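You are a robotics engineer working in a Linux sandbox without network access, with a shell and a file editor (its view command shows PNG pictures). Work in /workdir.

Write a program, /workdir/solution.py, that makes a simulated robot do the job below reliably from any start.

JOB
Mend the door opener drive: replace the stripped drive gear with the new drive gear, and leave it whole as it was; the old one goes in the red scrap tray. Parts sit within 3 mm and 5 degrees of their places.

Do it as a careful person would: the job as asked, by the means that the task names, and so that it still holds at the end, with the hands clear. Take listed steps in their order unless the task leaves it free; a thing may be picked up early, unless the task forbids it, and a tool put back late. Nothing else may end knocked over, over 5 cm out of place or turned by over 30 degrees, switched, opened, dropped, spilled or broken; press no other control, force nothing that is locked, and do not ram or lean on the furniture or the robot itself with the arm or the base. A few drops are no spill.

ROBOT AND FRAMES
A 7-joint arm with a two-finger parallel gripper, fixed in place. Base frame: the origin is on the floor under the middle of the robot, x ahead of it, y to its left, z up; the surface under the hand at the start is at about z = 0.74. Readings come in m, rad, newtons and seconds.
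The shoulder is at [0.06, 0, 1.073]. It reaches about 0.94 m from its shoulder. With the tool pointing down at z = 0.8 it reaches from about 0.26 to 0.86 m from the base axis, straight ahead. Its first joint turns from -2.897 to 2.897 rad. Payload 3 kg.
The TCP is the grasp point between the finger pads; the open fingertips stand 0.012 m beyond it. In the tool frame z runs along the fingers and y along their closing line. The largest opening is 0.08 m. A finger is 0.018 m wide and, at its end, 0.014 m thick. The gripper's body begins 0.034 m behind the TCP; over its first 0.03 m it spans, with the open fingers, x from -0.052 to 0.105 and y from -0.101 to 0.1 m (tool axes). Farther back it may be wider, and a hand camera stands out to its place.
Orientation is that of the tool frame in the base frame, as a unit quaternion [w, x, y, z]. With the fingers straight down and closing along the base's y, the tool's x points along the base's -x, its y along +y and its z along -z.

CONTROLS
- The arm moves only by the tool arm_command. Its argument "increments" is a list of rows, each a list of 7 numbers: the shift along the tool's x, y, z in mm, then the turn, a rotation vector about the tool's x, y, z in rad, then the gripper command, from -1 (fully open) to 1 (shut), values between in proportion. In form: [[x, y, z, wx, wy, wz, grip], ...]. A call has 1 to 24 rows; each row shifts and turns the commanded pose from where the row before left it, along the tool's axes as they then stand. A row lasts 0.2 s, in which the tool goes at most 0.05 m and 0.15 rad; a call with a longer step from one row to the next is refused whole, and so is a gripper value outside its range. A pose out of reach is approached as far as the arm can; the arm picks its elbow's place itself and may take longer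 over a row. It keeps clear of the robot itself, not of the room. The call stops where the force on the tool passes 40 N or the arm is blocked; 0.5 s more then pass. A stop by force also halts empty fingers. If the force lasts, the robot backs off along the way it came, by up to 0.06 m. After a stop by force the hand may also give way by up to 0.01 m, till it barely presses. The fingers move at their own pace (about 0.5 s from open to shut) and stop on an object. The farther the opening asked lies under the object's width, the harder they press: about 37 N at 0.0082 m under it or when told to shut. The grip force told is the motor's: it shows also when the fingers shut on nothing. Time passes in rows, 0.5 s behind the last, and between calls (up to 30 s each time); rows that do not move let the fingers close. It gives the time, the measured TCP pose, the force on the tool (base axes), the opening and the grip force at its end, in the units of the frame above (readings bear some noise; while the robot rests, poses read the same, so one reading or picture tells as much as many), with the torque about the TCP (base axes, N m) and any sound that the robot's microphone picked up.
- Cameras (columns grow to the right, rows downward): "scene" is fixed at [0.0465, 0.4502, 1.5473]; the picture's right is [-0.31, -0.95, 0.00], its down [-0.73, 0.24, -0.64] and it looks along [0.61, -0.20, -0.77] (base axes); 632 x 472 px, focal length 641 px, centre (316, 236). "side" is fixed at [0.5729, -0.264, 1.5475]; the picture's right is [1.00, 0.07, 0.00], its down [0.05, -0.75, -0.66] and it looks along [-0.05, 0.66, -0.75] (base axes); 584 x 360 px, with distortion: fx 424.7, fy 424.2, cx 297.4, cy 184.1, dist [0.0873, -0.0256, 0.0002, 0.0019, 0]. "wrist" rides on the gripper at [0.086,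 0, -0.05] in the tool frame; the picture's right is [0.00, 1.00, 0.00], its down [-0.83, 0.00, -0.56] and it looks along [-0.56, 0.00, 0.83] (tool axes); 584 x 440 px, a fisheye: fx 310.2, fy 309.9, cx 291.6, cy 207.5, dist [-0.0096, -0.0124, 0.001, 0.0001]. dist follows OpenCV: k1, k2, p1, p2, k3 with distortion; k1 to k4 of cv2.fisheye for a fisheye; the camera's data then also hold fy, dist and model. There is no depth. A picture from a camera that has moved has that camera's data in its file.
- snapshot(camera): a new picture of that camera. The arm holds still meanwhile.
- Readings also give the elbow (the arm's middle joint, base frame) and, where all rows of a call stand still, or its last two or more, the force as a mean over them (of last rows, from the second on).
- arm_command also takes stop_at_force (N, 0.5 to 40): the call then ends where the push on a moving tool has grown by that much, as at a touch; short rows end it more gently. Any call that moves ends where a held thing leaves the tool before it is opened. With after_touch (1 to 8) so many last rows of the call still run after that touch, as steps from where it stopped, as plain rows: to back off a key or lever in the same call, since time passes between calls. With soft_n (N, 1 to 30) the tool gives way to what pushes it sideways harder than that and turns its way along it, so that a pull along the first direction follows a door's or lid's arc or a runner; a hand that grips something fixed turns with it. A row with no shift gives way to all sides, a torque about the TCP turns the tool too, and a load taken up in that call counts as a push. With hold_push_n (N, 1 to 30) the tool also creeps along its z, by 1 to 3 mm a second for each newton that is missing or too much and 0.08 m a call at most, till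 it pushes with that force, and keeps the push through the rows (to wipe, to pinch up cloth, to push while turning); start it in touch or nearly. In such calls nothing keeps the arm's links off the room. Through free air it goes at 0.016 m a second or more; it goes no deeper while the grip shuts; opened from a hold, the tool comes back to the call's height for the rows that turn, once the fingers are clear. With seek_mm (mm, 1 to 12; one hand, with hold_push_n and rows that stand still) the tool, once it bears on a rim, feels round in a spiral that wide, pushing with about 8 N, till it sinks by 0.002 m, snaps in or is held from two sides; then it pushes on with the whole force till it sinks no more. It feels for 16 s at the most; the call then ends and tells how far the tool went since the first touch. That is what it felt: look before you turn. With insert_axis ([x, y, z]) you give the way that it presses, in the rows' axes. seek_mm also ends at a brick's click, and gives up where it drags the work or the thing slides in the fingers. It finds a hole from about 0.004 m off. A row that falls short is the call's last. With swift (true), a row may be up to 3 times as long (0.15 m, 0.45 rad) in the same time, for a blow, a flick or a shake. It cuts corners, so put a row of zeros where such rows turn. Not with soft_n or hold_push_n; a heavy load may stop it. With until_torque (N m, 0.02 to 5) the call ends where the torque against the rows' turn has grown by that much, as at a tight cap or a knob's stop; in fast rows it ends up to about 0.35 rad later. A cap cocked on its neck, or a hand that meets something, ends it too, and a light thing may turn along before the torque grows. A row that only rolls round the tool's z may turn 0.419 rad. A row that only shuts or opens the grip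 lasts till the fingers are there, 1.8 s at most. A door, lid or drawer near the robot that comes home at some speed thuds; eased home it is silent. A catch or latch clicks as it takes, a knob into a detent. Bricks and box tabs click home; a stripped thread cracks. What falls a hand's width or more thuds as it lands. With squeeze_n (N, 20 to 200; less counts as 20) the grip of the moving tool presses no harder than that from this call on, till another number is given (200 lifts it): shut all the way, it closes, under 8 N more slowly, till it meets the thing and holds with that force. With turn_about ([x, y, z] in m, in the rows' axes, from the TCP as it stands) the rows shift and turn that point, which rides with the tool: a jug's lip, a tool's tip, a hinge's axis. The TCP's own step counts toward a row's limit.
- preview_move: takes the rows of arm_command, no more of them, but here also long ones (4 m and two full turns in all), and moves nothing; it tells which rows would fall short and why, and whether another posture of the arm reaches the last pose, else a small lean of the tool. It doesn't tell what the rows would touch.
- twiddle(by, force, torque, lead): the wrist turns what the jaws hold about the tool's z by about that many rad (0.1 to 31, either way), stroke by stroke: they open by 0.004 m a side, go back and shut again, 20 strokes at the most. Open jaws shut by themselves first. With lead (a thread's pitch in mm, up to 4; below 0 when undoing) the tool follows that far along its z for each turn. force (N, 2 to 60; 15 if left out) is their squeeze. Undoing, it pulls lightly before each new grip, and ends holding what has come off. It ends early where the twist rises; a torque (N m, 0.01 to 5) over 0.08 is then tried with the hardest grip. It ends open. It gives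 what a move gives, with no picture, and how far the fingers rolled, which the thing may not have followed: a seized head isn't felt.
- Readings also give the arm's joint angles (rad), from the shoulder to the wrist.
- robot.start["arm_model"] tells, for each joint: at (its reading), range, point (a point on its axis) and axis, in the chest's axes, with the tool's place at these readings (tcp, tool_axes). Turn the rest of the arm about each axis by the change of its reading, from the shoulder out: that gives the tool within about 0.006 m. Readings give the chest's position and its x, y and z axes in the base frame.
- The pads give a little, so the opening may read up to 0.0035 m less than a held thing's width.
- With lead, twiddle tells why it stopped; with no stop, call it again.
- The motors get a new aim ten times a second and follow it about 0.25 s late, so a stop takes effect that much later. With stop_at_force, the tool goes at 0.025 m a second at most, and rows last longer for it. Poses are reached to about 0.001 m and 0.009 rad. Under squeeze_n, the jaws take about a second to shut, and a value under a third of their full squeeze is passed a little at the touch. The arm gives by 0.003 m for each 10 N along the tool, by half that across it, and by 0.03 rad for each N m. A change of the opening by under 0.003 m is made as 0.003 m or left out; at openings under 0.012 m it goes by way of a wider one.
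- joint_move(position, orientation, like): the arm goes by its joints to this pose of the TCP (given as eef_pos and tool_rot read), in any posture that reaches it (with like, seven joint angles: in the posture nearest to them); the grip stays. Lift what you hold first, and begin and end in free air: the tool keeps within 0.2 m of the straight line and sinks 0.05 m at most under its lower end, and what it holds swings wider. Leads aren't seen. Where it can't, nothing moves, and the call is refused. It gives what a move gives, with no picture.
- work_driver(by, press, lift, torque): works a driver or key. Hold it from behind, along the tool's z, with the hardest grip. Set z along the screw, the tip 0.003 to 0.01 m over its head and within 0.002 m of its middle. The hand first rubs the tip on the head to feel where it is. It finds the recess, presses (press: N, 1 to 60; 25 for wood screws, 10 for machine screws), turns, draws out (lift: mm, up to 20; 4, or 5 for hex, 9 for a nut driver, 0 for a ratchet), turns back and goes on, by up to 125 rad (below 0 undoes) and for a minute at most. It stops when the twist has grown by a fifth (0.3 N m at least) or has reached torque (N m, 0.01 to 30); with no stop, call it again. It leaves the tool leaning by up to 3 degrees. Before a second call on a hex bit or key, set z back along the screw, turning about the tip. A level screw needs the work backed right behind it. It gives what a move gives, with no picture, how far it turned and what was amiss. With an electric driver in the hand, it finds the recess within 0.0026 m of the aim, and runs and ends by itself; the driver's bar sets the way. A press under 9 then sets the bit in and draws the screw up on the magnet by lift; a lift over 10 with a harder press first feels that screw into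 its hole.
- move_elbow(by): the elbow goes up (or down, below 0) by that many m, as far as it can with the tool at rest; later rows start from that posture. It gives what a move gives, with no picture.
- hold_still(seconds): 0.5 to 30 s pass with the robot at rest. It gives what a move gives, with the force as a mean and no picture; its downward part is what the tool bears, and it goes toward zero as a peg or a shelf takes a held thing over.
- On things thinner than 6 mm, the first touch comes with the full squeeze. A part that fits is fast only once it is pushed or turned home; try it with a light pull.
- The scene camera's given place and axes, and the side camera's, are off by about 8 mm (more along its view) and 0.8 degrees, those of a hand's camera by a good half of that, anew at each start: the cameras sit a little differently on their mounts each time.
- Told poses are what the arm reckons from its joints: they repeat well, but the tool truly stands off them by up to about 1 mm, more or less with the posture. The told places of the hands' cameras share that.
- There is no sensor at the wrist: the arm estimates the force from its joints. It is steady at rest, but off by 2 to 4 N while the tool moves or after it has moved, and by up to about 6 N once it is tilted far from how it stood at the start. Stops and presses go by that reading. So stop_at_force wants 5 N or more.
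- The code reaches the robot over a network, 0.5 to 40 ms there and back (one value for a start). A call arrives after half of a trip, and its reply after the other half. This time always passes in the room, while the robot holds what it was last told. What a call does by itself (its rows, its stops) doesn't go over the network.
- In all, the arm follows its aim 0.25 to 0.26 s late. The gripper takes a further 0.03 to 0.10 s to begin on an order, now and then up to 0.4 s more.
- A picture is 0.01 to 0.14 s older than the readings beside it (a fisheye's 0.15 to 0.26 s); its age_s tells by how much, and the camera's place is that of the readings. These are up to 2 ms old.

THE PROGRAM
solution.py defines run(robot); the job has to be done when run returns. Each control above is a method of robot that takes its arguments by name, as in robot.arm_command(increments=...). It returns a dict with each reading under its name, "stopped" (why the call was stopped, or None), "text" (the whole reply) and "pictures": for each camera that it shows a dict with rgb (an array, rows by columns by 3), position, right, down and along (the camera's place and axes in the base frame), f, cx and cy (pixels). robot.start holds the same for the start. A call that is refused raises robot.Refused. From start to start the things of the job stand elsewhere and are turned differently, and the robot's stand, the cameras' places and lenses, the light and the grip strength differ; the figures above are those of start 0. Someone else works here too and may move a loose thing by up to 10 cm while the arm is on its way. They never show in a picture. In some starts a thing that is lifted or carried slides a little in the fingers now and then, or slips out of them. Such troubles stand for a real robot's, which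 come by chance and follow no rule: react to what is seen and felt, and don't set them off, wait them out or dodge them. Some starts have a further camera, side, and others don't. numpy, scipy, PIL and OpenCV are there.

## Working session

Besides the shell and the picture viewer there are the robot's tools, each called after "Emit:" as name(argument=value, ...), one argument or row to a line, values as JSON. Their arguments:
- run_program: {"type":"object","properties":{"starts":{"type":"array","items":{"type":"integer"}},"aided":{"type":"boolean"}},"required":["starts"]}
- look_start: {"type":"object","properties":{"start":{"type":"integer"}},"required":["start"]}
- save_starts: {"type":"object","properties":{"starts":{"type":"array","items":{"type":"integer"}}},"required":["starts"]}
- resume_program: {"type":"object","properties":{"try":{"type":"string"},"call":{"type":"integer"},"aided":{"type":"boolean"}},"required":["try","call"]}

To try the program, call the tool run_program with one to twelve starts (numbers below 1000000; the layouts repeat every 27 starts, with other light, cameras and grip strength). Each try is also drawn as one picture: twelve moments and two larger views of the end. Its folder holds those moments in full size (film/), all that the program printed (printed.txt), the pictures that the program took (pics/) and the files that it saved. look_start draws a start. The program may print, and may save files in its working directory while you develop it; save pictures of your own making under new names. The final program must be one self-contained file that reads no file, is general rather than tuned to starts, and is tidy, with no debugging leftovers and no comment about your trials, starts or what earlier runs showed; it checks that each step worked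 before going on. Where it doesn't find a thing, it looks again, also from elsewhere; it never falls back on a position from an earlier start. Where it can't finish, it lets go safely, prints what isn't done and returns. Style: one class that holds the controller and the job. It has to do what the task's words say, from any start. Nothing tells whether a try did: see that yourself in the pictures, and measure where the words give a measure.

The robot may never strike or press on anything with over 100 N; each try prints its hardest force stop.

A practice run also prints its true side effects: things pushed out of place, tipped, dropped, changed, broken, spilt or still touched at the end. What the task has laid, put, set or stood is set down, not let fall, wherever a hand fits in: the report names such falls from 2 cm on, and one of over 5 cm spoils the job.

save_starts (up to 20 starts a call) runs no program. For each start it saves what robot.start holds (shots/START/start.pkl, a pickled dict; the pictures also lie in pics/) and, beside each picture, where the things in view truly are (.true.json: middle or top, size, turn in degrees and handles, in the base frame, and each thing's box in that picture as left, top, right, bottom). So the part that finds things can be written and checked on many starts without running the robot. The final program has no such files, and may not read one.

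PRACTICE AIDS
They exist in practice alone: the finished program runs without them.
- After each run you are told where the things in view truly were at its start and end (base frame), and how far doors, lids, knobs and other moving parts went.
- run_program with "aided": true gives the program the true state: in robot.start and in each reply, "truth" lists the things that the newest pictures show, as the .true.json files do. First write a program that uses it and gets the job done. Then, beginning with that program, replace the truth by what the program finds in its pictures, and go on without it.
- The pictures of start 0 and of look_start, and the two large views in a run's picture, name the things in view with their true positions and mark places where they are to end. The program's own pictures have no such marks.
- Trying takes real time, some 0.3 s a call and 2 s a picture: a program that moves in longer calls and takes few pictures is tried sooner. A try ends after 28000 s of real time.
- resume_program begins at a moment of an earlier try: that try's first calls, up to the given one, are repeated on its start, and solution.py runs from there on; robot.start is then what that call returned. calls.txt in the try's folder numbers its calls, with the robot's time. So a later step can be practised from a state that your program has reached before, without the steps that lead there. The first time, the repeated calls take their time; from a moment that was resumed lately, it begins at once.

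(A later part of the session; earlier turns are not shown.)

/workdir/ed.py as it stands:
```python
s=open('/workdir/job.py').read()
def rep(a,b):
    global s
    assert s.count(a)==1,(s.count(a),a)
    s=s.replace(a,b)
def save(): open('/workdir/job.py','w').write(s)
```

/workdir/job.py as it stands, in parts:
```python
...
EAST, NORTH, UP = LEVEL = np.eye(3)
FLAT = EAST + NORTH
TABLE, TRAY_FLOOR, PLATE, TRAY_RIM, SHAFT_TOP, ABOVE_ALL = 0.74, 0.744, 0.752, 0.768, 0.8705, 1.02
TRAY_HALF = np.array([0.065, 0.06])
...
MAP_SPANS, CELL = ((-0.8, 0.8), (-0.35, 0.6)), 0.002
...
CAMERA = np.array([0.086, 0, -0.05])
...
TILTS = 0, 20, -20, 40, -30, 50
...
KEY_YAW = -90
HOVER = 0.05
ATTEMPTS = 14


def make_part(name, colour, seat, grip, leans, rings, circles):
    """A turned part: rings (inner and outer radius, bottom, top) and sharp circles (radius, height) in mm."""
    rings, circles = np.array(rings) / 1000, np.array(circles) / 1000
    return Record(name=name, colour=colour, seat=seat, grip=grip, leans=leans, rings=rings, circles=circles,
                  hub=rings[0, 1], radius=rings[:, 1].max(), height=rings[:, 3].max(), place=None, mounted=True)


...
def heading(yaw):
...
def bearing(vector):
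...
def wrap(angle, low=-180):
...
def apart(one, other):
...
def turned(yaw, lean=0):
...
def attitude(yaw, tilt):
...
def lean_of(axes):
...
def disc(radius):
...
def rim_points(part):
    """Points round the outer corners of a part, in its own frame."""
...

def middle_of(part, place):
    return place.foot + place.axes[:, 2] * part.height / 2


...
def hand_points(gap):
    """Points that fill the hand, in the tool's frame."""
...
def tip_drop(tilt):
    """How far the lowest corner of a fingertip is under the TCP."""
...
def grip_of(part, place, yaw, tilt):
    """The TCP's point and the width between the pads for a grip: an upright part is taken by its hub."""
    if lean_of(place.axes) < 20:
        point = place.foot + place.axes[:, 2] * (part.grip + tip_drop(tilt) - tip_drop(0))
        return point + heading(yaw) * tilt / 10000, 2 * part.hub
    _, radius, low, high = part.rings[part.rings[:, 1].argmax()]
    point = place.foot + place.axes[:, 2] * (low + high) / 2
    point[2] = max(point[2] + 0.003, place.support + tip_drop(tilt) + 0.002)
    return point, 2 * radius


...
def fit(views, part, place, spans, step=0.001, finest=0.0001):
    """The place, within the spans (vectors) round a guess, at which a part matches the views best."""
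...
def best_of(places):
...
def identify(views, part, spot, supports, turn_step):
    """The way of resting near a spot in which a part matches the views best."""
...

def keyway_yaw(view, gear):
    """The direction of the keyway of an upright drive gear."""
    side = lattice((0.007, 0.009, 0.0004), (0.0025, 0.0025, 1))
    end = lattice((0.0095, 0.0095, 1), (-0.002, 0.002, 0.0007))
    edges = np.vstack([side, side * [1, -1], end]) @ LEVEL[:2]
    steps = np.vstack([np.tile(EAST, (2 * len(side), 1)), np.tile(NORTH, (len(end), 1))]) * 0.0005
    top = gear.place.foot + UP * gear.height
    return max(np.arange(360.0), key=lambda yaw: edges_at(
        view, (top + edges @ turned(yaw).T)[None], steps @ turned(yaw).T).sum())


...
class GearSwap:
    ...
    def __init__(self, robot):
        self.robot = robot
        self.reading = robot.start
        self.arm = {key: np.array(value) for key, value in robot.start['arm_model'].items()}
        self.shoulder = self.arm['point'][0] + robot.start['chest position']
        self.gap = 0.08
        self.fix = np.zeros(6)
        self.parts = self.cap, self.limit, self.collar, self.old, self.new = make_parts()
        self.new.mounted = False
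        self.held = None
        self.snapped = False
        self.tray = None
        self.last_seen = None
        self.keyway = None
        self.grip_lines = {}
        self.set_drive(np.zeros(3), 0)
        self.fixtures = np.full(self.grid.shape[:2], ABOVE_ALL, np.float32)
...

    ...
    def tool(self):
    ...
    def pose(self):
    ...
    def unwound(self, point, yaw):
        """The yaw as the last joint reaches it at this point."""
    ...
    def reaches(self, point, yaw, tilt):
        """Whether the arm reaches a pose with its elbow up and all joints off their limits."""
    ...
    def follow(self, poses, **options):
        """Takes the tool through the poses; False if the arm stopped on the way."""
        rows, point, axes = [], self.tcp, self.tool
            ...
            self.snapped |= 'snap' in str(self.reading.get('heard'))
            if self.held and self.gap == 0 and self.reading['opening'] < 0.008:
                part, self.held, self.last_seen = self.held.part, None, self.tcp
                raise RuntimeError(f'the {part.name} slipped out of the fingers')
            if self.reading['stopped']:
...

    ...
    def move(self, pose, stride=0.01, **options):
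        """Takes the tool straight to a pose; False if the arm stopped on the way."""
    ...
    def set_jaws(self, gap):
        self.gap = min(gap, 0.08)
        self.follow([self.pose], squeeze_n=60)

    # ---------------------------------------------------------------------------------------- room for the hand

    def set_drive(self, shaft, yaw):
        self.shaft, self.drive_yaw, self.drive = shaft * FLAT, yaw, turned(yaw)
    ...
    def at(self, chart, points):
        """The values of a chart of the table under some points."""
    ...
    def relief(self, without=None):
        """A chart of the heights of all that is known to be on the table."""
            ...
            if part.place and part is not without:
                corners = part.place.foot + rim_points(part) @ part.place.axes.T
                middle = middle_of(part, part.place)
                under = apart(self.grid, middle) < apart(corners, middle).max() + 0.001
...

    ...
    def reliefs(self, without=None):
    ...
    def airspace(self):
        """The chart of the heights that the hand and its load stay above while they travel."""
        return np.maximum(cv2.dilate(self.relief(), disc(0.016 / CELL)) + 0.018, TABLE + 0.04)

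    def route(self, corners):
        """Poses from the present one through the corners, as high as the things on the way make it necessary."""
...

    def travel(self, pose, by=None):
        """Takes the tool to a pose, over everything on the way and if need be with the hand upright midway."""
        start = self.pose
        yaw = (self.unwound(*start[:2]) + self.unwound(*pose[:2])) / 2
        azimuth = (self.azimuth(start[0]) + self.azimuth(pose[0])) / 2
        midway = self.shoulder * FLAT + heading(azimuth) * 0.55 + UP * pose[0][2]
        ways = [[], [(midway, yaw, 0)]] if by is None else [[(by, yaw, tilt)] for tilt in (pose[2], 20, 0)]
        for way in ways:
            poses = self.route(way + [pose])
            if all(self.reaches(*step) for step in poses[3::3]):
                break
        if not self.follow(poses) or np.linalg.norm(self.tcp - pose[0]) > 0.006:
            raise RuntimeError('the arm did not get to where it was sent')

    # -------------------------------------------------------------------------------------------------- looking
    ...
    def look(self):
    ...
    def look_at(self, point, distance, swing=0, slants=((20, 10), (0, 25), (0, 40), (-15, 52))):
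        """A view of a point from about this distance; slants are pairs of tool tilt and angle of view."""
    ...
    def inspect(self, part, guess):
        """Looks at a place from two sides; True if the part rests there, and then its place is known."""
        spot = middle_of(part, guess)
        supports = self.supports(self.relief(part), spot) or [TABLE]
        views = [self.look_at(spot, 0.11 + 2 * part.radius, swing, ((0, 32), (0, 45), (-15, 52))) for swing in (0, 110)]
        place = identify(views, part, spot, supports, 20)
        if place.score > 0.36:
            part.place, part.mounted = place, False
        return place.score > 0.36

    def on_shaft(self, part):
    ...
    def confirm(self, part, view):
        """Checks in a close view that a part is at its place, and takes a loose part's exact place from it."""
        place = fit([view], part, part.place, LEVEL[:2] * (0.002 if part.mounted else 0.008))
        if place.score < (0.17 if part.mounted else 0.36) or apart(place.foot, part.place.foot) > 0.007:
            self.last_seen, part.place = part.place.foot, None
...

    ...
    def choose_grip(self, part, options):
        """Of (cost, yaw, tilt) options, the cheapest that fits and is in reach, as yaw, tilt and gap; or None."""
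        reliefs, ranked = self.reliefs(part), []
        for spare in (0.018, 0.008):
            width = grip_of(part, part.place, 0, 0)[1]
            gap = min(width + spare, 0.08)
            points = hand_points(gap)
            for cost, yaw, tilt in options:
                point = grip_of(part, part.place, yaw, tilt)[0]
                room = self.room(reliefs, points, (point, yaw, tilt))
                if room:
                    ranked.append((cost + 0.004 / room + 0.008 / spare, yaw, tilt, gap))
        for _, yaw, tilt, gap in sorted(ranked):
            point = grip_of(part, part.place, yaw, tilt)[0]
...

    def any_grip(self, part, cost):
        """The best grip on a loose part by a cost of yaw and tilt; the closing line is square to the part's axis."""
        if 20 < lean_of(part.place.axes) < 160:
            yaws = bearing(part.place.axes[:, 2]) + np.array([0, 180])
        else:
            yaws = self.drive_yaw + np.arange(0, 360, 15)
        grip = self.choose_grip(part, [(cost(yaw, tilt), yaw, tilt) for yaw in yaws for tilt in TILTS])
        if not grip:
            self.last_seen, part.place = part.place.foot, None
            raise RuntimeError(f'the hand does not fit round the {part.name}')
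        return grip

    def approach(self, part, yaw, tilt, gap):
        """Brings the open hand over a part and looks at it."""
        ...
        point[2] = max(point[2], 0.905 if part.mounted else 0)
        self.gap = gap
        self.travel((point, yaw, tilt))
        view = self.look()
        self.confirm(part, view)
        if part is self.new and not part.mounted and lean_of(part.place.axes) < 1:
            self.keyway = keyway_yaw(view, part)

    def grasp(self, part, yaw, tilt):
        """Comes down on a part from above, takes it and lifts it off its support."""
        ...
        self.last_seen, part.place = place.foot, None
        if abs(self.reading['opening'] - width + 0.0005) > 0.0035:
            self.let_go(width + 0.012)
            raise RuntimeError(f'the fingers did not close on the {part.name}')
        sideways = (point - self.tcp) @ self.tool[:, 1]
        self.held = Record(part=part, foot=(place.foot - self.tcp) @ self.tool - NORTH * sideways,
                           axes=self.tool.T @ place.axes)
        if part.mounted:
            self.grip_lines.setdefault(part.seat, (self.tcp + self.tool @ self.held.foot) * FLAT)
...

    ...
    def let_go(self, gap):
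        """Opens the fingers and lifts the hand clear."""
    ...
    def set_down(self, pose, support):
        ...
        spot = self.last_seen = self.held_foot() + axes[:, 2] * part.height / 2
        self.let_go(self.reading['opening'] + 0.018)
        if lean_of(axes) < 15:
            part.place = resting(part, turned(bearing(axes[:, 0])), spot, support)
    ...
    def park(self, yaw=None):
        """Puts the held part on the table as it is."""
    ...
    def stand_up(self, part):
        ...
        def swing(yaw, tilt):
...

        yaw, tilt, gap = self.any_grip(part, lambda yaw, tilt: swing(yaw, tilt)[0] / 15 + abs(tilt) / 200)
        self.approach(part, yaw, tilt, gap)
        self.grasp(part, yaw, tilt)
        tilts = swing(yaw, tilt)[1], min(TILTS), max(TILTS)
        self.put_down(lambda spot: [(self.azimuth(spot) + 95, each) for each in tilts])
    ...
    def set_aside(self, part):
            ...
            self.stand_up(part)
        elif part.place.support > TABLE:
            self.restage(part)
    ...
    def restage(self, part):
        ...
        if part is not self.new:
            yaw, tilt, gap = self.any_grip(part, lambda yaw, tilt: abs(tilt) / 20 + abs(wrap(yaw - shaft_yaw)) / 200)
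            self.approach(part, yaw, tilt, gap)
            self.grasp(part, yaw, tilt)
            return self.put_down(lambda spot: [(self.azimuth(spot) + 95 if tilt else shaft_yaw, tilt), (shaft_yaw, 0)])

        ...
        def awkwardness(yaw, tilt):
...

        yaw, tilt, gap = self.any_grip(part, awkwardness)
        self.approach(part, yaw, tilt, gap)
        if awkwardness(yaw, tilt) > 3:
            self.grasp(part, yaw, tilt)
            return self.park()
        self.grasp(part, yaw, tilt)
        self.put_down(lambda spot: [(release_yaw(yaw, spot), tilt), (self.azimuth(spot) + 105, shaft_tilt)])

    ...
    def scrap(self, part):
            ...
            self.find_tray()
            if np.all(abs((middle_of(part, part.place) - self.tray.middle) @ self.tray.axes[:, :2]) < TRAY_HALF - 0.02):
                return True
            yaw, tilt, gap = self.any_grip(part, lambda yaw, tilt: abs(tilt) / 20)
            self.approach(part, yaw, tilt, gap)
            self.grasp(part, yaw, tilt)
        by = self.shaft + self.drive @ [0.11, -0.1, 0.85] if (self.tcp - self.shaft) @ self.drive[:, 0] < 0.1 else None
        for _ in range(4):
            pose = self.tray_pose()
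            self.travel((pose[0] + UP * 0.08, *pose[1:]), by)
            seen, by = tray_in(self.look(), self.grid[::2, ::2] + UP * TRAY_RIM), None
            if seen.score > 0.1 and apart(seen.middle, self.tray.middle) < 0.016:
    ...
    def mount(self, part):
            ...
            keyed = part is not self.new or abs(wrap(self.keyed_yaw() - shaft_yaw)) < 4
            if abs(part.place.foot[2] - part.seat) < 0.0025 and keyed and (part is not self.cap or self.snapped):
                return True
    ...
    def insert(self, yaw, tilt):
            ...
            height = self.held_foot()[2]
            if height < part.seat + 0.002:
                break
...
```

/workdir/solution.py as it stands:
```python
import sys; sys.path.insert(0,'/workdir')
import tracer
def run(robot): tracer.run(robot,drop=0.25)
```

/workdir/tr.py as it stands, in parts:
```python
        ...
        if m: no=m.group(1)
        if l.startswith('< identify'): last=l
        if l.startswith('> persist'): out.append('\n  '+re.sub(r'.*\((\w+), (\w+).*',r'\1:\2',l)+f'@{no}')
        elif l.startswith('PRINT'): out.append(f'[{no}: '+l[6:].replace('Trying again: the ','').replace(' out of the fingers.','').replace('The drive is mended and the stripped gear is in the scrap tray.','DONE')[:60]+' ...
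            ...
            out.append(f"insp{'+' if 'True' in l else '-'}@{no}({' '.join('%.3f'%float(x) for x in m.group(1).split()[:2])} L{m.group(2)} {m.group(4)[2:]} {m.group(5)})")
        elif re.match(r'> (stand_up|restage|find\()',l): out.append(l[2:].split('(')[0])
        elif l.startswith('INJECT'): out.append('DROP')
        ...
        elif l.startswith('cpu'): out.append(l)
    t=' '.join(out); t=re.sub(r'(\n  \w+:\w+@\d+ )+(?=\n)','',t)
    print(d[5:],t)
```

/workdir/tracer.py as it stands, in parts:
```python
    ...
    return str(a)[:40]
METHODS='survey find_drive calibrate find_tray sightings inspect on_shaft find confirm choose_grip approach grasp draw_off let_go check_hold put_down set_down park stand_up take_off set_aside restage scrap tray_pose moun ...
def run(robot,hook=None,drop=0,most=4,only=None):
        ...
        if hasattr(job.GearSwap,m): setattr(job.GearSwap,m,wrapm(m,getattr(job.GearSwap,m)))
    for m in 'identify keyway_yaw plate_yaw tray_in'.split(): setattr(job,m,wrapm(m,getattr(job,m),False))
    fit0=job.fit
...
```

View /workdir/v/a.png

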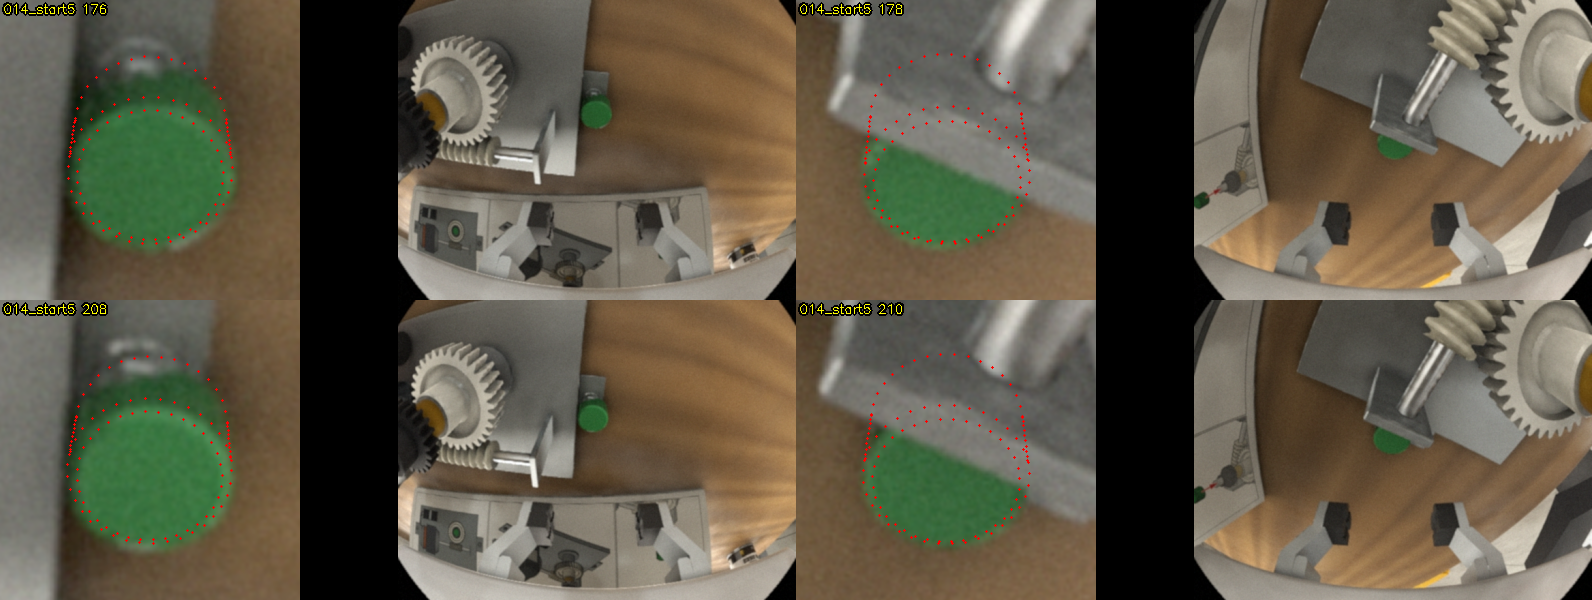

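```bash
cd /workdir && python - <<'E'
from ed import *
rep("HOVER = 0.05\n","HOVER = 0.05\nTHINNEST = 0.014  # every part is thicker than this, the bare shaft is thinner\n")
rep("place=None, mounted=True)","place=None, mounted=True,\n                  fell=False)")
rep("""    _, radius, low, high = part.rings[part.rings[:, 1].argmax()]
    point = place.foot + place.axes[:, 2] * (low + high) / 2
    point[2] = max(point[2] + 0.003, place.support + tip_drop(tilt) + 0.002)
    return point, 2 * radius
""","""    closing = heading(yaw + 90)
    extent = corners_of(part, place) @ closing
    point = place.foot + place.axes[:, 2] * part.rings[part.rings[:, 1].argmax(), 2:].mean()
    point += closing * ((extent.min() + extent.max()) / 2 - point @ closing)
    point[2] = max(point[2] + 0.003, place.support + tip_drop(tilt) + 0.002)
    return point, np.ptp(extent)
""")
rep("""def middle_of(part, place):""","""def corners_of(part, place):
    return place.foot + rim_points(part) @ place.axes.T


def middle_of(part, place):""")
rep("corners = part.place.foot + rim_points(part) @ part.place.axes.T\n                middle = middle_of(part, part.place)",
    "corners, middle = corners_of(part, part.place), middle_of(part, part.place)")
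rep("""def keyway_yaw(view, gear):""",'''def loosen(views, part, place):
    """The place nearby, at any height and lean, that matches the views best: a part may rest on an edge."""
    def attempt(axes, span):
        guess = Record(foot=middle_of(part, place) - axes[:, 2] * part.height / 2, axes=axes, support=TABLE)
        return fit(views, part, guess, LEVEL * span, span / 3, 0.0005)

    place = attempt(place.axes, 0.006)
    for step in (20, 12, 8, 5, 3):
        turns = Rotation.from_rotvec(heading(np.arange(0, 360, 60)) * np.radians(step)).as_matrix()
        place = best_of([place, *(attempt(place.axes @ turn, 0.003) for turn in turns)])
    place.support = max(corners_of(part, place)[:, 2].min(), TABLE)
    return place


def keyway_yaw(view, gear):''')
rep("""            if self.held and self.gap == 0 and self.reading['opening'] < 0.008:
                part, self.held, self.last_seen = self.held.part, None, self.tcp
""","""            if self.held and self.reading['opening'] < THINNEST:
                part, self.held, self.last_seen = self.held.part, None, self.tcp
                part.fell = True
""")
rep("""        self.snapped = False
        self.tray""","""        self.snapped = False
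        self.headroom = 0.018
        self.tray""")
rep("disc(0.016 / CELL)) + 0.018, TABLE + 0.04)","disc(0.016 / CELL)), TABLE + 0.02) + self.headroom")
rep('''    def travel(self, pose, by=None):
        """Takes the tool to a pose, over everything on the way and if need be with the hand upright midway."""
        start = self.pose
        yaw = (self.unwound(*start[:2]) + self.unwound(*pose[:2])) / 2
        azimuth = (self.azimuth(start[0]) + self.azimuth(pose[0])) / 2
        midway = self.shoulder * FLAT + heading(azimuth) * 0.55 + UP * pose[0][2]
        ways = [[], [(midway, yaw, 0)]] if by is None else [[(by, yaw, tilt)] for tilt in (pose[2], 20, 0)]
        for way in ways:
            poses = self.route(way + [pose])
            if all(self.reaches(*step) for step in poses[3::3]):
                break
        if not self.follow(poses) or np.linalg.norm(self.tcp - pose[0]) > 0.006:
            raise RuntimeError('the arm did not get to where it was sent')
''','''    def travel(self, pose, by=()):
        """Takes the tool by some points to a pose, over everything and if need be with the hand upright midway."""
        start = self.pose
        azimuth = (self.azimuth(start[0]) + self.azimuth(pose[0])) / 2
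        detour = by or [self.shoulder * FLAT + heading(azimuth) * 0.55 + UP * pose[0][2]]
        for points, tilt in ((by, pose[2]), (detour, 20), (detour, 0)):
            yaws = np.linspace(self.unwound(*start[:2]), self.unwound(*pose[:2]), len(points) + 2)[1:]
            poses = self.route([(point, yaw, tilt) for point, yaw in zip(points, yaws)] + [pose])
            if all(self.reaches(*step) for step in poses[3::3]):
                break
        if not self.follow(poses):
            self.headroom = min(self.headroom + 0.02, 0.08)
            raise RuntimeError('the arm was stopped on its way')
        if np.linalg.norm(self.tcp - pose[0]) > 0.003:
            self.move(pose, stop_at_force=10)

    def hidden(self, relief, part, spot, eye):
        """The share of a part at a spot that other things hide from an eye."""
        points = spot + heading(np.arange(0, 360, 60)) * part.radius * 0.7
        rays = points[:, None] + (eye - points)[:, None] * np.linspace(0.05, 1, 50)[:, None]
        return (self.at(relief, rays) > rays[..., 2]).any(1).mean()
''')
rep("""        spot = middle_of(part, guess)
        supports = self.supports(self.relief(part), spot) or [TABLE]
        views = [self.look_at(spot, 0.11 + 2 * part.radius, swing, ((0, 32), (0, 45), (-15, 52))) for swing in (0, 110)]
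        place = identify(views, part, spot, supports, 20)
        if place.score > 0.36:
            part.place, part.mounted = place, False
        return place.score > 0.36
""","""        spot, relief, distance = middle_of(part, guess), self.relief(part), 0.11 + 2 * part.radius
        swings = sorted((0, 110, 55, -55, 165), key=lambda swing: self.hidden(
            relief, part, spot, spot + turned(self.azimuth(spot) + swing, -32)[:, 2] * distance))
        views = [self.look_at(spot, distance, swing, ((0, 32), (0, 45), (-15, 52))) for swing in sorted(swings[:2])]
        place = identify(views, part, spot, self.supports(relief, spot) or [TABLE], 20)
        propped = loosen(views, part, place)
        propped.score -= 0.1
        place = best_of([place, propped])
        if place.score > 0.36:
            part.place, part.mounted = place, False
        return place.score > 0.36
""")
rep("(0.17 if part.mounted else 0.36) or","(0.17 if part.mounted else 0.27) or")
rep("""        reliefs, ranked = self.reliefs(part), []
        for spare in (0.018, 0.008):
            width = grip_of(part, part.place, 0, 0)[1]
            gap = min(width + spare, 0.08)
            points = hand_points(gap)
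            for cost, yaw, tilt in options:
                point = grip_of(part, part.place, yaw, tilt)[0]
                room = self.room(reliefs, points, (point, yaw, tilt))
                if room:
                    ranked.append((cost + 0.004 / room + 0.008 / spare, yaw, tilt, gap))
""","""        reliefs, ranked = self.reliefs(part), []
        for cost, yaw, tilt in options:
            point, width = grip_of(part, part.place, yaw, tilt)
            eye = point + UP * HOVER + attitude(yaw, tilt) @ CAMERA
            cost += 2 * self.hidden(reliefs[0.002], part, middle_of(part, part.place), eye)
            for spare in (0.016, 0.008):
                room = self.room(reliefs, hand_points(width + spare), (point, yaw, tilt))
                if room:
                    ranked.append((cost + 0.004 / room + 0.008 / spare, yaw, tilt, width + spare))
""")
rep('''    def any_grip(self, part, cost):
        """The best grip on a loose part by a cost of yaw and tilt; the closing line is square to the part's axis."""
        if 20 < lean_of(part.place.axes) < 160:
            yaws = bearing(part.place.axes[:, 2]) + np.array([0, 180])
        else:
            yaws = self.drive_yaw + np.arange(0, 360, 15)
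        grip = self.choose_grip(part, [(cost(yaw, tilt), yaw, tilt) for yaw in yaws for tilt in TILTS])
        if not grip:
            self.last_seen, part.place = part.place.foot, None
            raise RuntimeError(f'the hand does not fit round the {part.name}')
        return grip
''','''    def pick_up(self, part, cost):
        """Takes a loose part across its axis, in the way for which a cost of yaw and tilt is least."""
        lying = 20 < lean_of(part.place.axes) < 160
        yaws = bearing(part.place.axes[:, 2]) + np.arange(0, 360, 180) if lying else self.drive_yaw + np.arange(0, 360, 15)
        grip = self.choose_grip(part, [(cost(yaw, tilt), yaw, tilt) for yaw in yaws for tilt in TILTS])
        if not grip:
            self.make_room(part)
            raise RuntimeError(f'the hand did not fit round the {part.name}')
        self.approach(part, *grip)
        self.grasp(part, *grip[:2])
        return grip[:2]

    def make_room(self, part):
        """Moves a part that is hemmed in to the open table with any grip that fits, or else a neighbour of it."""
        near = [other for other in self.parts
                if other.place and not other.mounted and apart(other.place.foot, part.place.foot) < 0.12]
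        for other in sorted(near, key=lambda other: apart(other.place.foot, part.place.foot)):
            options = [(abs(tilt) / 40 + abs(np.sin(np.radians(2 * off))), bearing(other.place.axes[:, 2]) + off, tilt)
                       for off in range(0, 360, 15) for tilt in TILTS]
            grip = self.choose_grip(other, options)
            if grip and other is not self.old or other is part and grip:
                self.approach(other, *grip)
                self.grasp(other, *grip[:2])
                return self.park()
        self.last_seen, part.place = part.place.foot, None
''')
rep("""        self.gap = gap
        self.travel((point, yaw, tilt))
        view = self.look()
        self.confirm(part, view)
""","""        self.gap = min(gap, 0.08)
        self.travel((point, yaw, tilt))
        view = self.look()
        if part.mounted or self.hidden(self.relief(part), part, middle_of(part, part.place), view.eye) < 0.2:
            self.confirm(part, view)
""")
rep("if abs(self.reading['opening'] - width + 0.0005) > 0.0035:","if not THINNEST < self.reading['opening'] < width + 0.003:")
rep("""        sideways = (point - self.tcp) @ self.tool[:, 1]
        self.held = Record(part=part, foot=(place.foot - self.tcp) @ self.tool - NORTH * sideways,
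                           axes=self.tool.T @ place.axes)
""","""        axes = self.tool.T @ place.axes
        if abs(axes[1, 2]) < 0.35:
            axes = Rotation.align_vectors(axes[:, 2] * [1, 0, 1], axes[:, 2])[0].as_matrix() @ axes
        sideways = (point - self.tcp) @ self.tool[:, 1]
        self.held = Record(part=part, foot=(place.foot - self.tcp) @ self.tool - NORTH * sideways, axes=axes)
""")
rep("""        self.let_go(self.reading['opening'] + 0.018)
        if lean_of(axes) < 15:""","""        part.fell = False
        self.let_go(self.reading['opening'] + 0.018)
        if lean_of(axes) < 15:""")
rep("""        yaw, tilt, gap = self.any_grip(part, lambda yaw, tilt: swing(yaw, tilt)[0] / 15 + abs(tilt) / 200)
        self.approach(part, yaw, tilt, gap)
        self.grasp(part, yaw, tilt)
""","""        yaw, tilt = self.pick_up(part, lambda yaw, tilt: swing(yaw, tilt)[0] / 15 + abs(tilt) / 200)
""")
rep("""            yaw, tilt, gap = self.any_grip(part, lambda yaw, tilt: abs(tilt) / 20 + abs(wrap(yaw - shaft_yaw)) / 200)
            self.approach(part, yaw, tilt, gap)
            self.grasp(part, yaw, tilt)
""","""            yaw, tilt = self.pick_up(part, lambda yaw, tilt: abs(tilt) / 20 + abs(wrap(yaw - shaft_yaw)) / 200)
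""")
rep("""        yaw, tilt, gap = self.any_grip(part, awkwardness)
        self.approach(part, yaw, tilt, gap)
        if awkwardness(yaw, tilt) > 3:
            self.grasp(part, yaw, tilt)
            return self.park()
        self.grasp(part, yaw, tilt)
""","""        yaw, tilt = self.pick_up(part, awkwardness)
        if awkwardness(yaw, tilt) > 3:
            return self.park()
""")
rep("""            if np.all(abs((middle_of(part, part.place) - self.tray.middle) @ self.tray.axes[:, :2]) < TRAY_HALF - 0.02):
                return True
            yaw, tilt, gap = self.any_grip(part, lambda yaw, tilt: abs(tilt) / 20)
            self.approach(part, yaw, tilt, gap)
            self.grasp(part, yaw, tilt)
        by = self.shaft + self.drive @ [0.11, -0.1, 0.85] if (self.tcp - self.shaft) @ self.drive[:, 0] < 0.1 else None
""","""            offset = (middle_of(part, part.place) - self.tray.middle) @ self.tray.axes[:, :2]
            if np.all(abs(offset) < TRAY_HALF - 0.025) and not part.fell:
                return True
            self.pick_up(part, lambda yaw, tilt: abs(tilt) / 20)
        by = [self.shaft + self.drive @ [x, -0.108, TABLE] for x in (0.04, 0.21)
              if (self.tcp - self.shaft) @ self.drive[:, 0] < x - 0.02]
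""")
rep("self.travel((pose[0] + UP * 0.08, *pose[1:]), by)","self.travel((pose[0] + UP * 0.06, *pose[1:]), by)")
rep("UP * TRAY_RIM), None","UP * TRAY_RIM), ()")
rep("if abs(part.place.foot[2] - part.seat) < 0.0025 and keyed","if part.place.foot[2] < part.seat + 0.0035 and keyed")
rep("elif part.place.support > TABLE:","elif part.place.support > TABLE + 0.001:")
rep("            if height < part.seat + 0.002:","            if height < part.seat + 0.003:")
rep("            if grip and other is not self.old or other is part and grip:","            if grip:")
rep("""                if other.place and not other.mounted and apart(other.place.foot, part.place.foot) < 0.12]""",
"""                if other is part or other.place and not other.mounted and other is not self.old
                and apart(other.place.foot, part.place.foot) < 0.12]""")
save()
E
grep -n "any_grip\|keyed_yaw" job.py; sed -i "s/restage scrap/restage pick_up make_room scrap/; s/'identify keyway_yaw/'identify loosen keyway_yaw/" tracer.py
python - <<'E'
s=open('/workdir/tr.py').read()
s=s.replace("if l.startswith('< identify'): last=l","if l.startswith('< identify'): last=l\n        if l.startswith('< loosen') and float(re.search(r'sc (\\S+)\\)',l).group(1))-.1>float(re.search(r'sc (\\S+)\\)',last).group(1)): last=l; out.append('LOOSE')")
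s=s.replace("(stand_up|restage|find","(stand_up|restage|make_room|find")
s=s.replace("    t=' '.join(out);","    t=' '.join(out); t=re.sub(r'( (LOOSE )?insp-@\\d+\\([^)]*\\)){4,}',lambda m:f' insp-x{m.group(0).count(\"insp\")}',t); t=re.sub(r'^find insp\\+\\S+ \\S+ L0 740','',t); t=t.replace('stripped drive gear','old').replace('new drive gear','new').replace('retainer cap','cap').replace('shaft collar','collar').replace('limit gear','limit');")
open('/workdir/tr.py','w').write(s)
E
```

```text
992:            return yaw + self.azimuth(spot) + 105 - self.keyed_yaw()
1004:    def keyed_yaw(self):
1050:            keyed = part is not self.new or abs(wrap(self.keyed_yaw() - shaft_yaw)) < 4
1062:            options = [(0, self.keyed_yaw(), tilt)]
1070:        yaw = self.keyed_yaw() if part is self.new else grip[0]
```

```bash
cd /workdir && sed -i 's/self.keyway = None/self.keyway = 0/' job.py && sed -i 's/drop=0.25/drop=0.3,most=5/' solution.py && python -c "import job"
```

```text
(no output)
```

Emit:
run_program(
  starts=[11,12,13,14,15,16,17,19],
  aided=true,
)

```text
start 11: the program ran to its end; ended at 220 s after 119 calls; force stops 0; side effects: og gear is still touched; picture: runs/015_start11/film.png
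truly, at the start (base frame, m): new drive gear middle [0.483, 0.327, 0.756], turned -19.0 degrees; shaft collar middle [0.566, 0.396, 0.831], turned -45.0 degrees; limit gear middle [0.566, 0.396, 0.849], turned -45.0 degrees; retainer cap middle [0.566, 0.396, 0.869], turned -45.0 degrees; stripped drive gear middle [0.566, 0.396, 0.806], turned -135.0 degrees; red scrap tray top [0.674, 0.144, 0.744], turned -46.0 degrees
truly, at the end (base frame, m): new drive gear middle [0.483, 0.327, 0.768], turned -19.0 degrees; shaft collar middle [0.489, 0.59, 0.748], turned -45.0 degrees; limit gear middle [0.545, 0.556, 0.75], turned -45.0 degrees; retainer cap middle [0.436, 0.628, 0.748], turned -56.0 degrees; stripped drive gear middle [0.673, 0.143, 0.76], turned 143.0 degrees; red scrap tray top [0.674, 0.144, 0.744], turned -46.0 degrees; scrap tray middle [0.674, 0.144, 0.754], turned -46.0 degrees; leaflet middle [0.756, 0.596, 0.873], turned -31.0 degrees
cer.py", line 51, in g
    try: r=f(*a,**k)
           ~^^^^^^^^
  File "/workdir/job.py", line 1067, in mount
    self.restage(part)
    ~~~~~~~~~~~~^^^^^^
  File "/workdir/tracer.py", line 51, in g
    try: r=f(*a,**k)
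           ~^^^^^^^^
  File "/workdir/job.py", line 1000, in restage
    if awkwardness(yaw, tilt) > 3:
       ~~~~~~~~~~~^^^^^^^^^^^
  File "/workdir/job.py", line 995, in awkwardness
    off = wrap(release_yaw(yaw, part.place.foot) - self.azimuth(part.place.foot), -150)
                                ^^^^^^^^^^^^^^^
AttributeError: 'NoneType' object has no attribute 'foot'

start 12: the program ran to its end; ended at 438 s after 239 calls; force stops 0; side effects: none; picture: runs/015_start12/film.png
truly, at the start (base frame, m): new drive gear middle [0.465, 0.692, 0.756], turned -105.0 degrees; shaft collar middle [0.495, 0.467, 0.831], turned -45.0 degrees; limit gear middle [0.495, 0.467, 0.849], turned -45.0 degrees; retainer cap middle [0.495, 0.467, 0.869], turned -45.0 degrees; stripped drive gear middle [0.495, 0.467, 0.806], turned -135.0 degrees; red scrap tray top [0.645, 0.222, 0.744], turned -47.0 degrees
truly, at the end (base frame, m): new drive gear middle [0.495, 0.467, 0.806], turned -136.0 degrees; limit gear middle [0.495, 0.466, 0.849], turned -44.0 degrees; retainer cap middle [0.474, 0.504, 0.76], turned -114.0 degrees; stripped drive gear middle [0.645, 0.22, 0.76], turned 110.0 degrees; red scrap tray top [0.645, 0.222, 0.744], turned -47.0 degrees; leaflet middle [0.77, 0.593, 0.873], turned -38.0 degrees; scrap tray middle [0.645, 0.222, 0.754], turned -47.0 degrees
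Stopped: the retainer cap could not be brought to its place.

start 13: the program ran to its end; ended at 532 s after 242 calls; force stops 0; side effects: og gear on the floor; picture: runs/015_start13/film.png
truly, at the start (base frame, m): new drive gear middle [0.504, 0.584, 0.756], turned 2.0 degrees; shaft collar middle [0.601, 0.431, 0.831], turned -45.0 degrees; limit gear middle [0.601, 0.431, 0.849], turned -45.0 degrees; retainer cap middle [0.601, 0.431, 0.869], turned -45.0 degrees; stripped drive gear middle [0.601, 0.431, 0.806], turned -135.0 degrees; red scrap tray top [0.793, 0.147, 0.744], turned -72.0 degrees
truly, at the end (base frame, m): new drive gear middle [1.518, -0.924, 0.021], turned 63.0 degrees; shaft collar middle [0.465, 0.681, 0.748], turned -45.0 degrees; limit gear middle [0.41, 0.647, 0.75], turned -45.0 degrees; retainer cap middle [0.467, 0.501, 0.748], turned -45.0 degrees; stripped drive gear middle [0.792, 0.146, 0.76], turned -139.0 degrees; red scrap tray top [0.793, 0.147, 0.744], turned -72.0 degrees; scrap tray middle [0.793, 0.147, 0.754], turned -72.0 degrees
Stopped: the new drive gear was not found. Not done: fit the

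start 14: the program ran to its end; ended at 320 s after 152 calls; force stops 0; side effects: og gear is still touched; picture: runs/015_start14/film.png
truly, at the start (base frame, m): new drive gear middle [0.424, 0.465, 0.756], turned -154.0 degrees; shaft collar middle [0.566, 0.396, 0.831], turned -45.0 degrees; limit gear middle [0.566, 0.396, 0.849], turned -45.0 degrees; retainer cap middle [0.566, 0.396, 0.869], turned -45.0 degrees; stripped drive gear middle [0.566, 0.396, 0.806], turned -135.0 degrees; red scrap tray top [0.801, 0.242, 0.744], turned -42.0 degrees
truly, at the end (base frame, m): new drive gear middle [0.356, 0.62, 0.768], turned 67.0 degrees; shaft collar middle [0.44, 0.532, 0.748], turned 136.0 degrees; limit gear middle [0.544, 0.556, 0.75], turned -45.0 degrees; retainer cap middle [0.475, 0.555, 0.748], turned -46.0 degrees; stripped drive gear middle [0.799, 0.24, 0.76], turned 18.0 degrees; red scrap tray top [0.801, 0.242, 0.744], turned -42.0 degrees; gear grease can middle [0.474, 0.969, 0.77], turned -37.0 degrees; leaflet middle [0.765, 0.608, 0.873], turned -31.0 degrees
.py", line 51, in g
    try: r=f(*a,**k)
           ~^^^^^^^^
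  File "/workdir/job.py", line 979, in set_aside
    self.restage(part)
    ~~~~~~~~~~~~^^^^^^
  File "/workdir/tracer.py", line 51, in g
    try: r=f(*a,**k)
           ~^^^^^^^^
  File "/workdir/job.py", line 1000, in restage
    if awkwardness(yaw, tilt) > 3:
       ~~~~~~~~~~~^^^^^^^^^^^
  File "/workdir/job.py", line 995, in awkwardness
    off = wrap(release_yaw(yaw, part.place.foot) - self.azimuth(part.place.foot), -150)
                                ^^^^^^^^^^^^^^^
AttributeError: 'NoneType' object has no attribute 'foot'

start 15: the program ran to its end; ended at 190 s after 93 calls; force stops 0; side effects: og gear is still touched; picture: runs/015_start15/film.png
truly, at the start (base frame, m): new drive gear middle [0.34, 0.609, 0.756], turned -29.0 degrees; shaft collar middle [0.53, 0.502, 0.831], turned -45.0 degrees; limit gear middle [0.53, 0.502, 0.849], turned -45.0 degrees; retainer cap middle [0.53, 0.502, 0.869], turned -45.0 degrees; stripped drive gear middle [0.53, 0.502, 0.806], turned -135.0 degrees; red scrap tray top [0.764, 0.3, 0.744], turned -52.0 degrees
truly, at the end (base frame, m): new drive gear middle [0.339, 0.609, 0.769], turned -29.0 degrees; shaft collar middle [0.407, 0.627, 0.748], turned -45.0 degrees; limit gear middle [0.373, 0.708, 0.75], turned -45.0 degrees; retainer cap middle [0.441, 0.662, 0.748], turned -45.0 degrees; stripped drive gear middle [0.763, 0.299, 0.76], turned -68.0 degrees; red scrap tray top [0.764, 0.3, 0.744], turned -52.0 degrees; leaflet middle [0.791, 0.619, 0.873], turned -30.0 degrees
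cer.py", line 51, in g
    try: r=f(*a,**k)
           ~^^^^^^^^
  File "/workdir/job.py", line 1067, in mount
    self.restage(part)
    ~~~~~~~~~~~~^^^^^^
  File "/workdir/tracer.py", line 51, in g
    try: r=f(*a,**k)
           ~^^^^^^^^
  File "/workdir/job.py", line 1000, in restage
    if awkwardness(yaw, tilt) > 3:
       ~~~~~~~~~~~^^^^^^^^^^^
  File "/workdir/job.py", line 995, in awkwardness
    off = wrap(release_yaw(yaw, part.place.foot) - self.azimuth(part.place.foot), -150)
                                ^^^^^^^^^^^^^^^
AttributeError: 'NoneType' object has no attribute 'foot'

start 16: the program ran to its end; ended at 203 s after 107 calls; force stops 0; side effects: og gear is still touched; picture: runs/015_start16/film.png
truly, at the start (base frame, m): new drive gear middle [0.442, 0.615, 0.756], turned -156.0 degrees; shaft collar middle [0.566, 0.467, 0.831], turned -45.0 degrees; limit gear middle [0.566, 0.467, 0.849], turned -45.0 degrees; retainer cap middle [0.566, 0.467, 0.869], turned -45.0 degrees; stripped drive gear middle [0.566, 0.467, 0.806], turned -135.0 degrees; red scrap tray top [0.754, 0.205, 0.744], turned -45.0 degrees
truly, at the end (base frame, m): new drive gear middle [0.442, 0.615, 0.769], turned -156.0 degrees; shaft collar middle [0.477, 0.673, 0.748], turned -45.0 degrees; limit gear middle [0.366, 0.696, 0.75], turned -45.0 degrees; retainer cap middle [0.535, 0.638, 0.748], turned -45.0 degrees; stripped drive gear middle [0.754, 0.203, 0.76], turned -133.0 degrees; red scrap tray top [0.754, 0.205, 0.744], turned -45.0 degrees; leaflet middle [0.778, 0.679, 0.873], turned -53.0 degrees; gear grease can middle [0.474, 1.039, 0.77], turned -37.0 degrees
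cer.py", line 51, in g
    try: r=f(*a,**k)
           ~^^^^^^^^
  File "/workdir/job.py", line 1067, in mount
    self.restage(part)
    ~~~~~~~~~~~~^^^^^^
  File "/workdir/tracer.py", line 51, in g
    try: r=f(*a,**k)
           ~^^^^^^^^
  File "/workdir/job.py", line 1000, in restage
    if awkwardness(yaw, tilt) > 3:
       ~~~~~~~~~~~^^^^^^^^^^^
  File "/workdir/job.py", line 995, in awkwardness
    off = wrap(release_yaw(yaw, part.place.foot) - self.azimuth(part.place.foot), -150)
                                ^^^^^^^^^^^^^^^
AttributeError: 'NoneType' object has no attribute 'foot'

start 17: the program ran to its end; ended at 125 s after 54 calls; force stops 1, the hardest at 60 N; side effects: none; picture: runs/015_start17/film.png
truly, at the start (base frame, m): new drive gear middle [0.295, 0.553, 0.756], turned -148.0 degrees; shaft collar middle [0.46, 0.431, 0.831], turned -45.0 degrees; limit gear middle [0.46, 0.431, 0.849], turned -45.0 degrees; retainer cap middle [0.46, 0.431, 0.869], turned -45.0 degrees; stripped drive gear middle [0.46, 0.431, 0.806], turned -135.0 degrees; red scrap tray top [0.598, 0.199, 0.744], turned -68.0 degrees; scrap tray middle [0.598, 0.199, 0.754], turned -68.0 degrees; leaflet middle [0.742, 0.528, 0.873], turned -30.0 degrees
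truly, at the end (base frame, m): new drive gear middle [0.295, 0.553, 0.756], turned -148.0 degrees; shaft collar middle [0.46, 0.431, 0.831], turned -45.0 degrees; limit gear middle [0.46, 0.431, 0.849], turned -45.0 degrees; retainer cap middle [0.46, 0.431, 0.869], turned -45.0 degrees; stripped drive gear middle [0.46, 0.431, 0.806], turned -135.0 degrees; red scrap tray top [0.598, 0.199, 0.744], turned -68.0 degrees; leaflet middle [0.763, 0.54, 0.873], turned -33.0 degrees; scrap tray middle [0.598, 0.199, 0.754], turned -68.0 degrees
Stopped: the arm was stopped on its way. Not done: take off

start 19: the program ran to its end; ended at 480 s after 242 calls; force stops 0; side effects: none; picture: runs/015_start19/film.png
truly, at the start (base frame, m): new drive gear middle [0.324, 0.652, 0.756], turned -144.0 degrees; shaft collar middle [0.566, 0.467, 0.831], turned -45.0 degrees; limit gear middle [0.566, 0.467, 0.849], turned -45.0 degrees; retainer cap middle [0.566, 0.467, 0.869], turned -45.0 degrees; stripped drive gear middle [0.566, 0.467, 0.806], turned -135.0 degrees; red scrap tray top [0.725, 0.206, 0.744], turned -7.0 degrees
truly, at the end (base frame, m): new drive gear middle [0.565, 0.467, 0.806], turned -135.0 degrees; shaft collar middle [0.566, 0.466, 0.831], turned -45.0 degrees; limit gear middle [0.566, 0.467, 0.849], turned 17.0 degrees; retainer cap middle [0.566, 0.467, 0.869], turned -44.0 degrees; stripped drive gear middle [0.727, 0.207, 0.76], turned -158.0 degrees; red scrap tray top [0.725, 0.206, 0.744], turned -7.0 degrees; leaflet middle [0.712, 0.629, 0.873], turned -33.0 degrees; scrap tray middle [0.725, 0.206, 0.754], turned -7.0 degrees
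The drive is mended and the stripped gear is in the scrap tr
```

```bash
cd /workdir; python tr.py '015*'
```

```text
015_start11  0.66) 
  set_aside:retainer@28 DROP [34: cap slipped] find DROP [46: cap slipped] find 
  set_aside:shaft@73 DROP [79: collar slipped] find 
  mount:new@110 restage TRACEBACK cpu 14
015_start12  0.73) 
  mount:shaft@103 DROP [113: collar slipped] find 
  mount:retainer@137 DROP [145: cap slipped] find insp+@154(0.474 0.504 L0 752 0.73) restage make_room [154: hand did not fit round the cap.] find insp+@161(0.473 0.504 L0 752 0.69) restage make_room [161: hand did not fit round the cap.] find insp+@168(0.474 0.504 L0 752 0.73) restage make_room [168: hand did not fit round the cap.] find insp+@175(0.474 0.503 L0 752 0.72) restage make_room [175: hand did not fit round the cap.] find insp+@182(0.474 0.504 L0 752 0.73) restage make_room [182: hand did not fit round the cap.] find insp+@189(0.474 0.504 L0 752 0.72) restage make_room [189: hand did not fit round the cap.] find insp+@196(0.474 0.504 L0 752 0.73) restage make_room [196: hand did not fit round the cap.] find insp+@203(0.474 0.504 L0 752 0.70) restage make_room [203: hand did not fit round the cap.] find insp+@210(0.474 0.504 L0 752 0.71) restage make_room [210: hand did not fit round the cap.] find insp+@217(0.474 0.504 L0 752 0.71) restage make_room [217: hand did not fit round the cap.] find insp+@224(0.474 0.504 L0 752 0.73) restage make_room [224: hand did not fit round the cap.] find insp+@231(0.474 0.504 L0 752 0.75) restage make_room [231: hand did not fit round the cap.] find insp+@238(0.474 0.504 L0 752 0.74) restage make_room [238: hand did not fit round the cap.] [238: Stopped: the cap could not be brought to its place.] cpu 51
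015_start13  0.72) 
  mount:new@82 RETAKE DROP [126: new slipped] find insp-x18 [241: Stopped: the new was not found. Not done: fit the] cpu 67
015_start14  0.72) 
  set_aside:shaft@52 DROP [59: collar slipped] find insp+@66(0.441 0.534 L0 740 0.98) 
  mount:new@82 DROP [94: new slipped] find insp+@101(0.448 0.412 L180 740 0.42) stand_up insp+@116(0.392 0.599 L90 740 0.51) stand_up DROP [123: new slipped] find insp+@130(0.305 0.621 L136 740 0.49) stand_up LOOSE insp+@145(0.356 0.620 L0 741 0.72) restage TRACEBACK cpu 27
015_start15  0.69) 
  set_aside:shaft@54 DROP 
  mount:new@85 restage TRACEBACK cpu 13
015_start16  0.69) 
  set_aside:limit@42 DROP [51: limit slipped] find 
  mount:new@98 restage TRACEBACK cpu 13
015_start17 find insp-x6 [53: Stopped: the arm was stopped on its way. Not done: take off ] cpu 22
015_start19  0.69) 
  set_aside:limit@41 DROP [48: limit slipped] find insp+@55(0.483 0.646 L180 740 0.48) stand_up insp+@72(0.394 0.534 L118 740 0.48) stand_up insp+@87(0.389 0.528 L0 740 0.65) 
  scrap:stripped@102 DROP [112: old slipped] find insp+@119(0.623 0.246 L0 740 0.57) [123: old is not where it was.] find insp+@130(0.572 0.292 L0 740 0.55) DROP [142: old slipped] find insp+@149(0.695 0.208 L0 744 0.60) 
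  mount:retainer@223 [241: DONE] cpu 36
```

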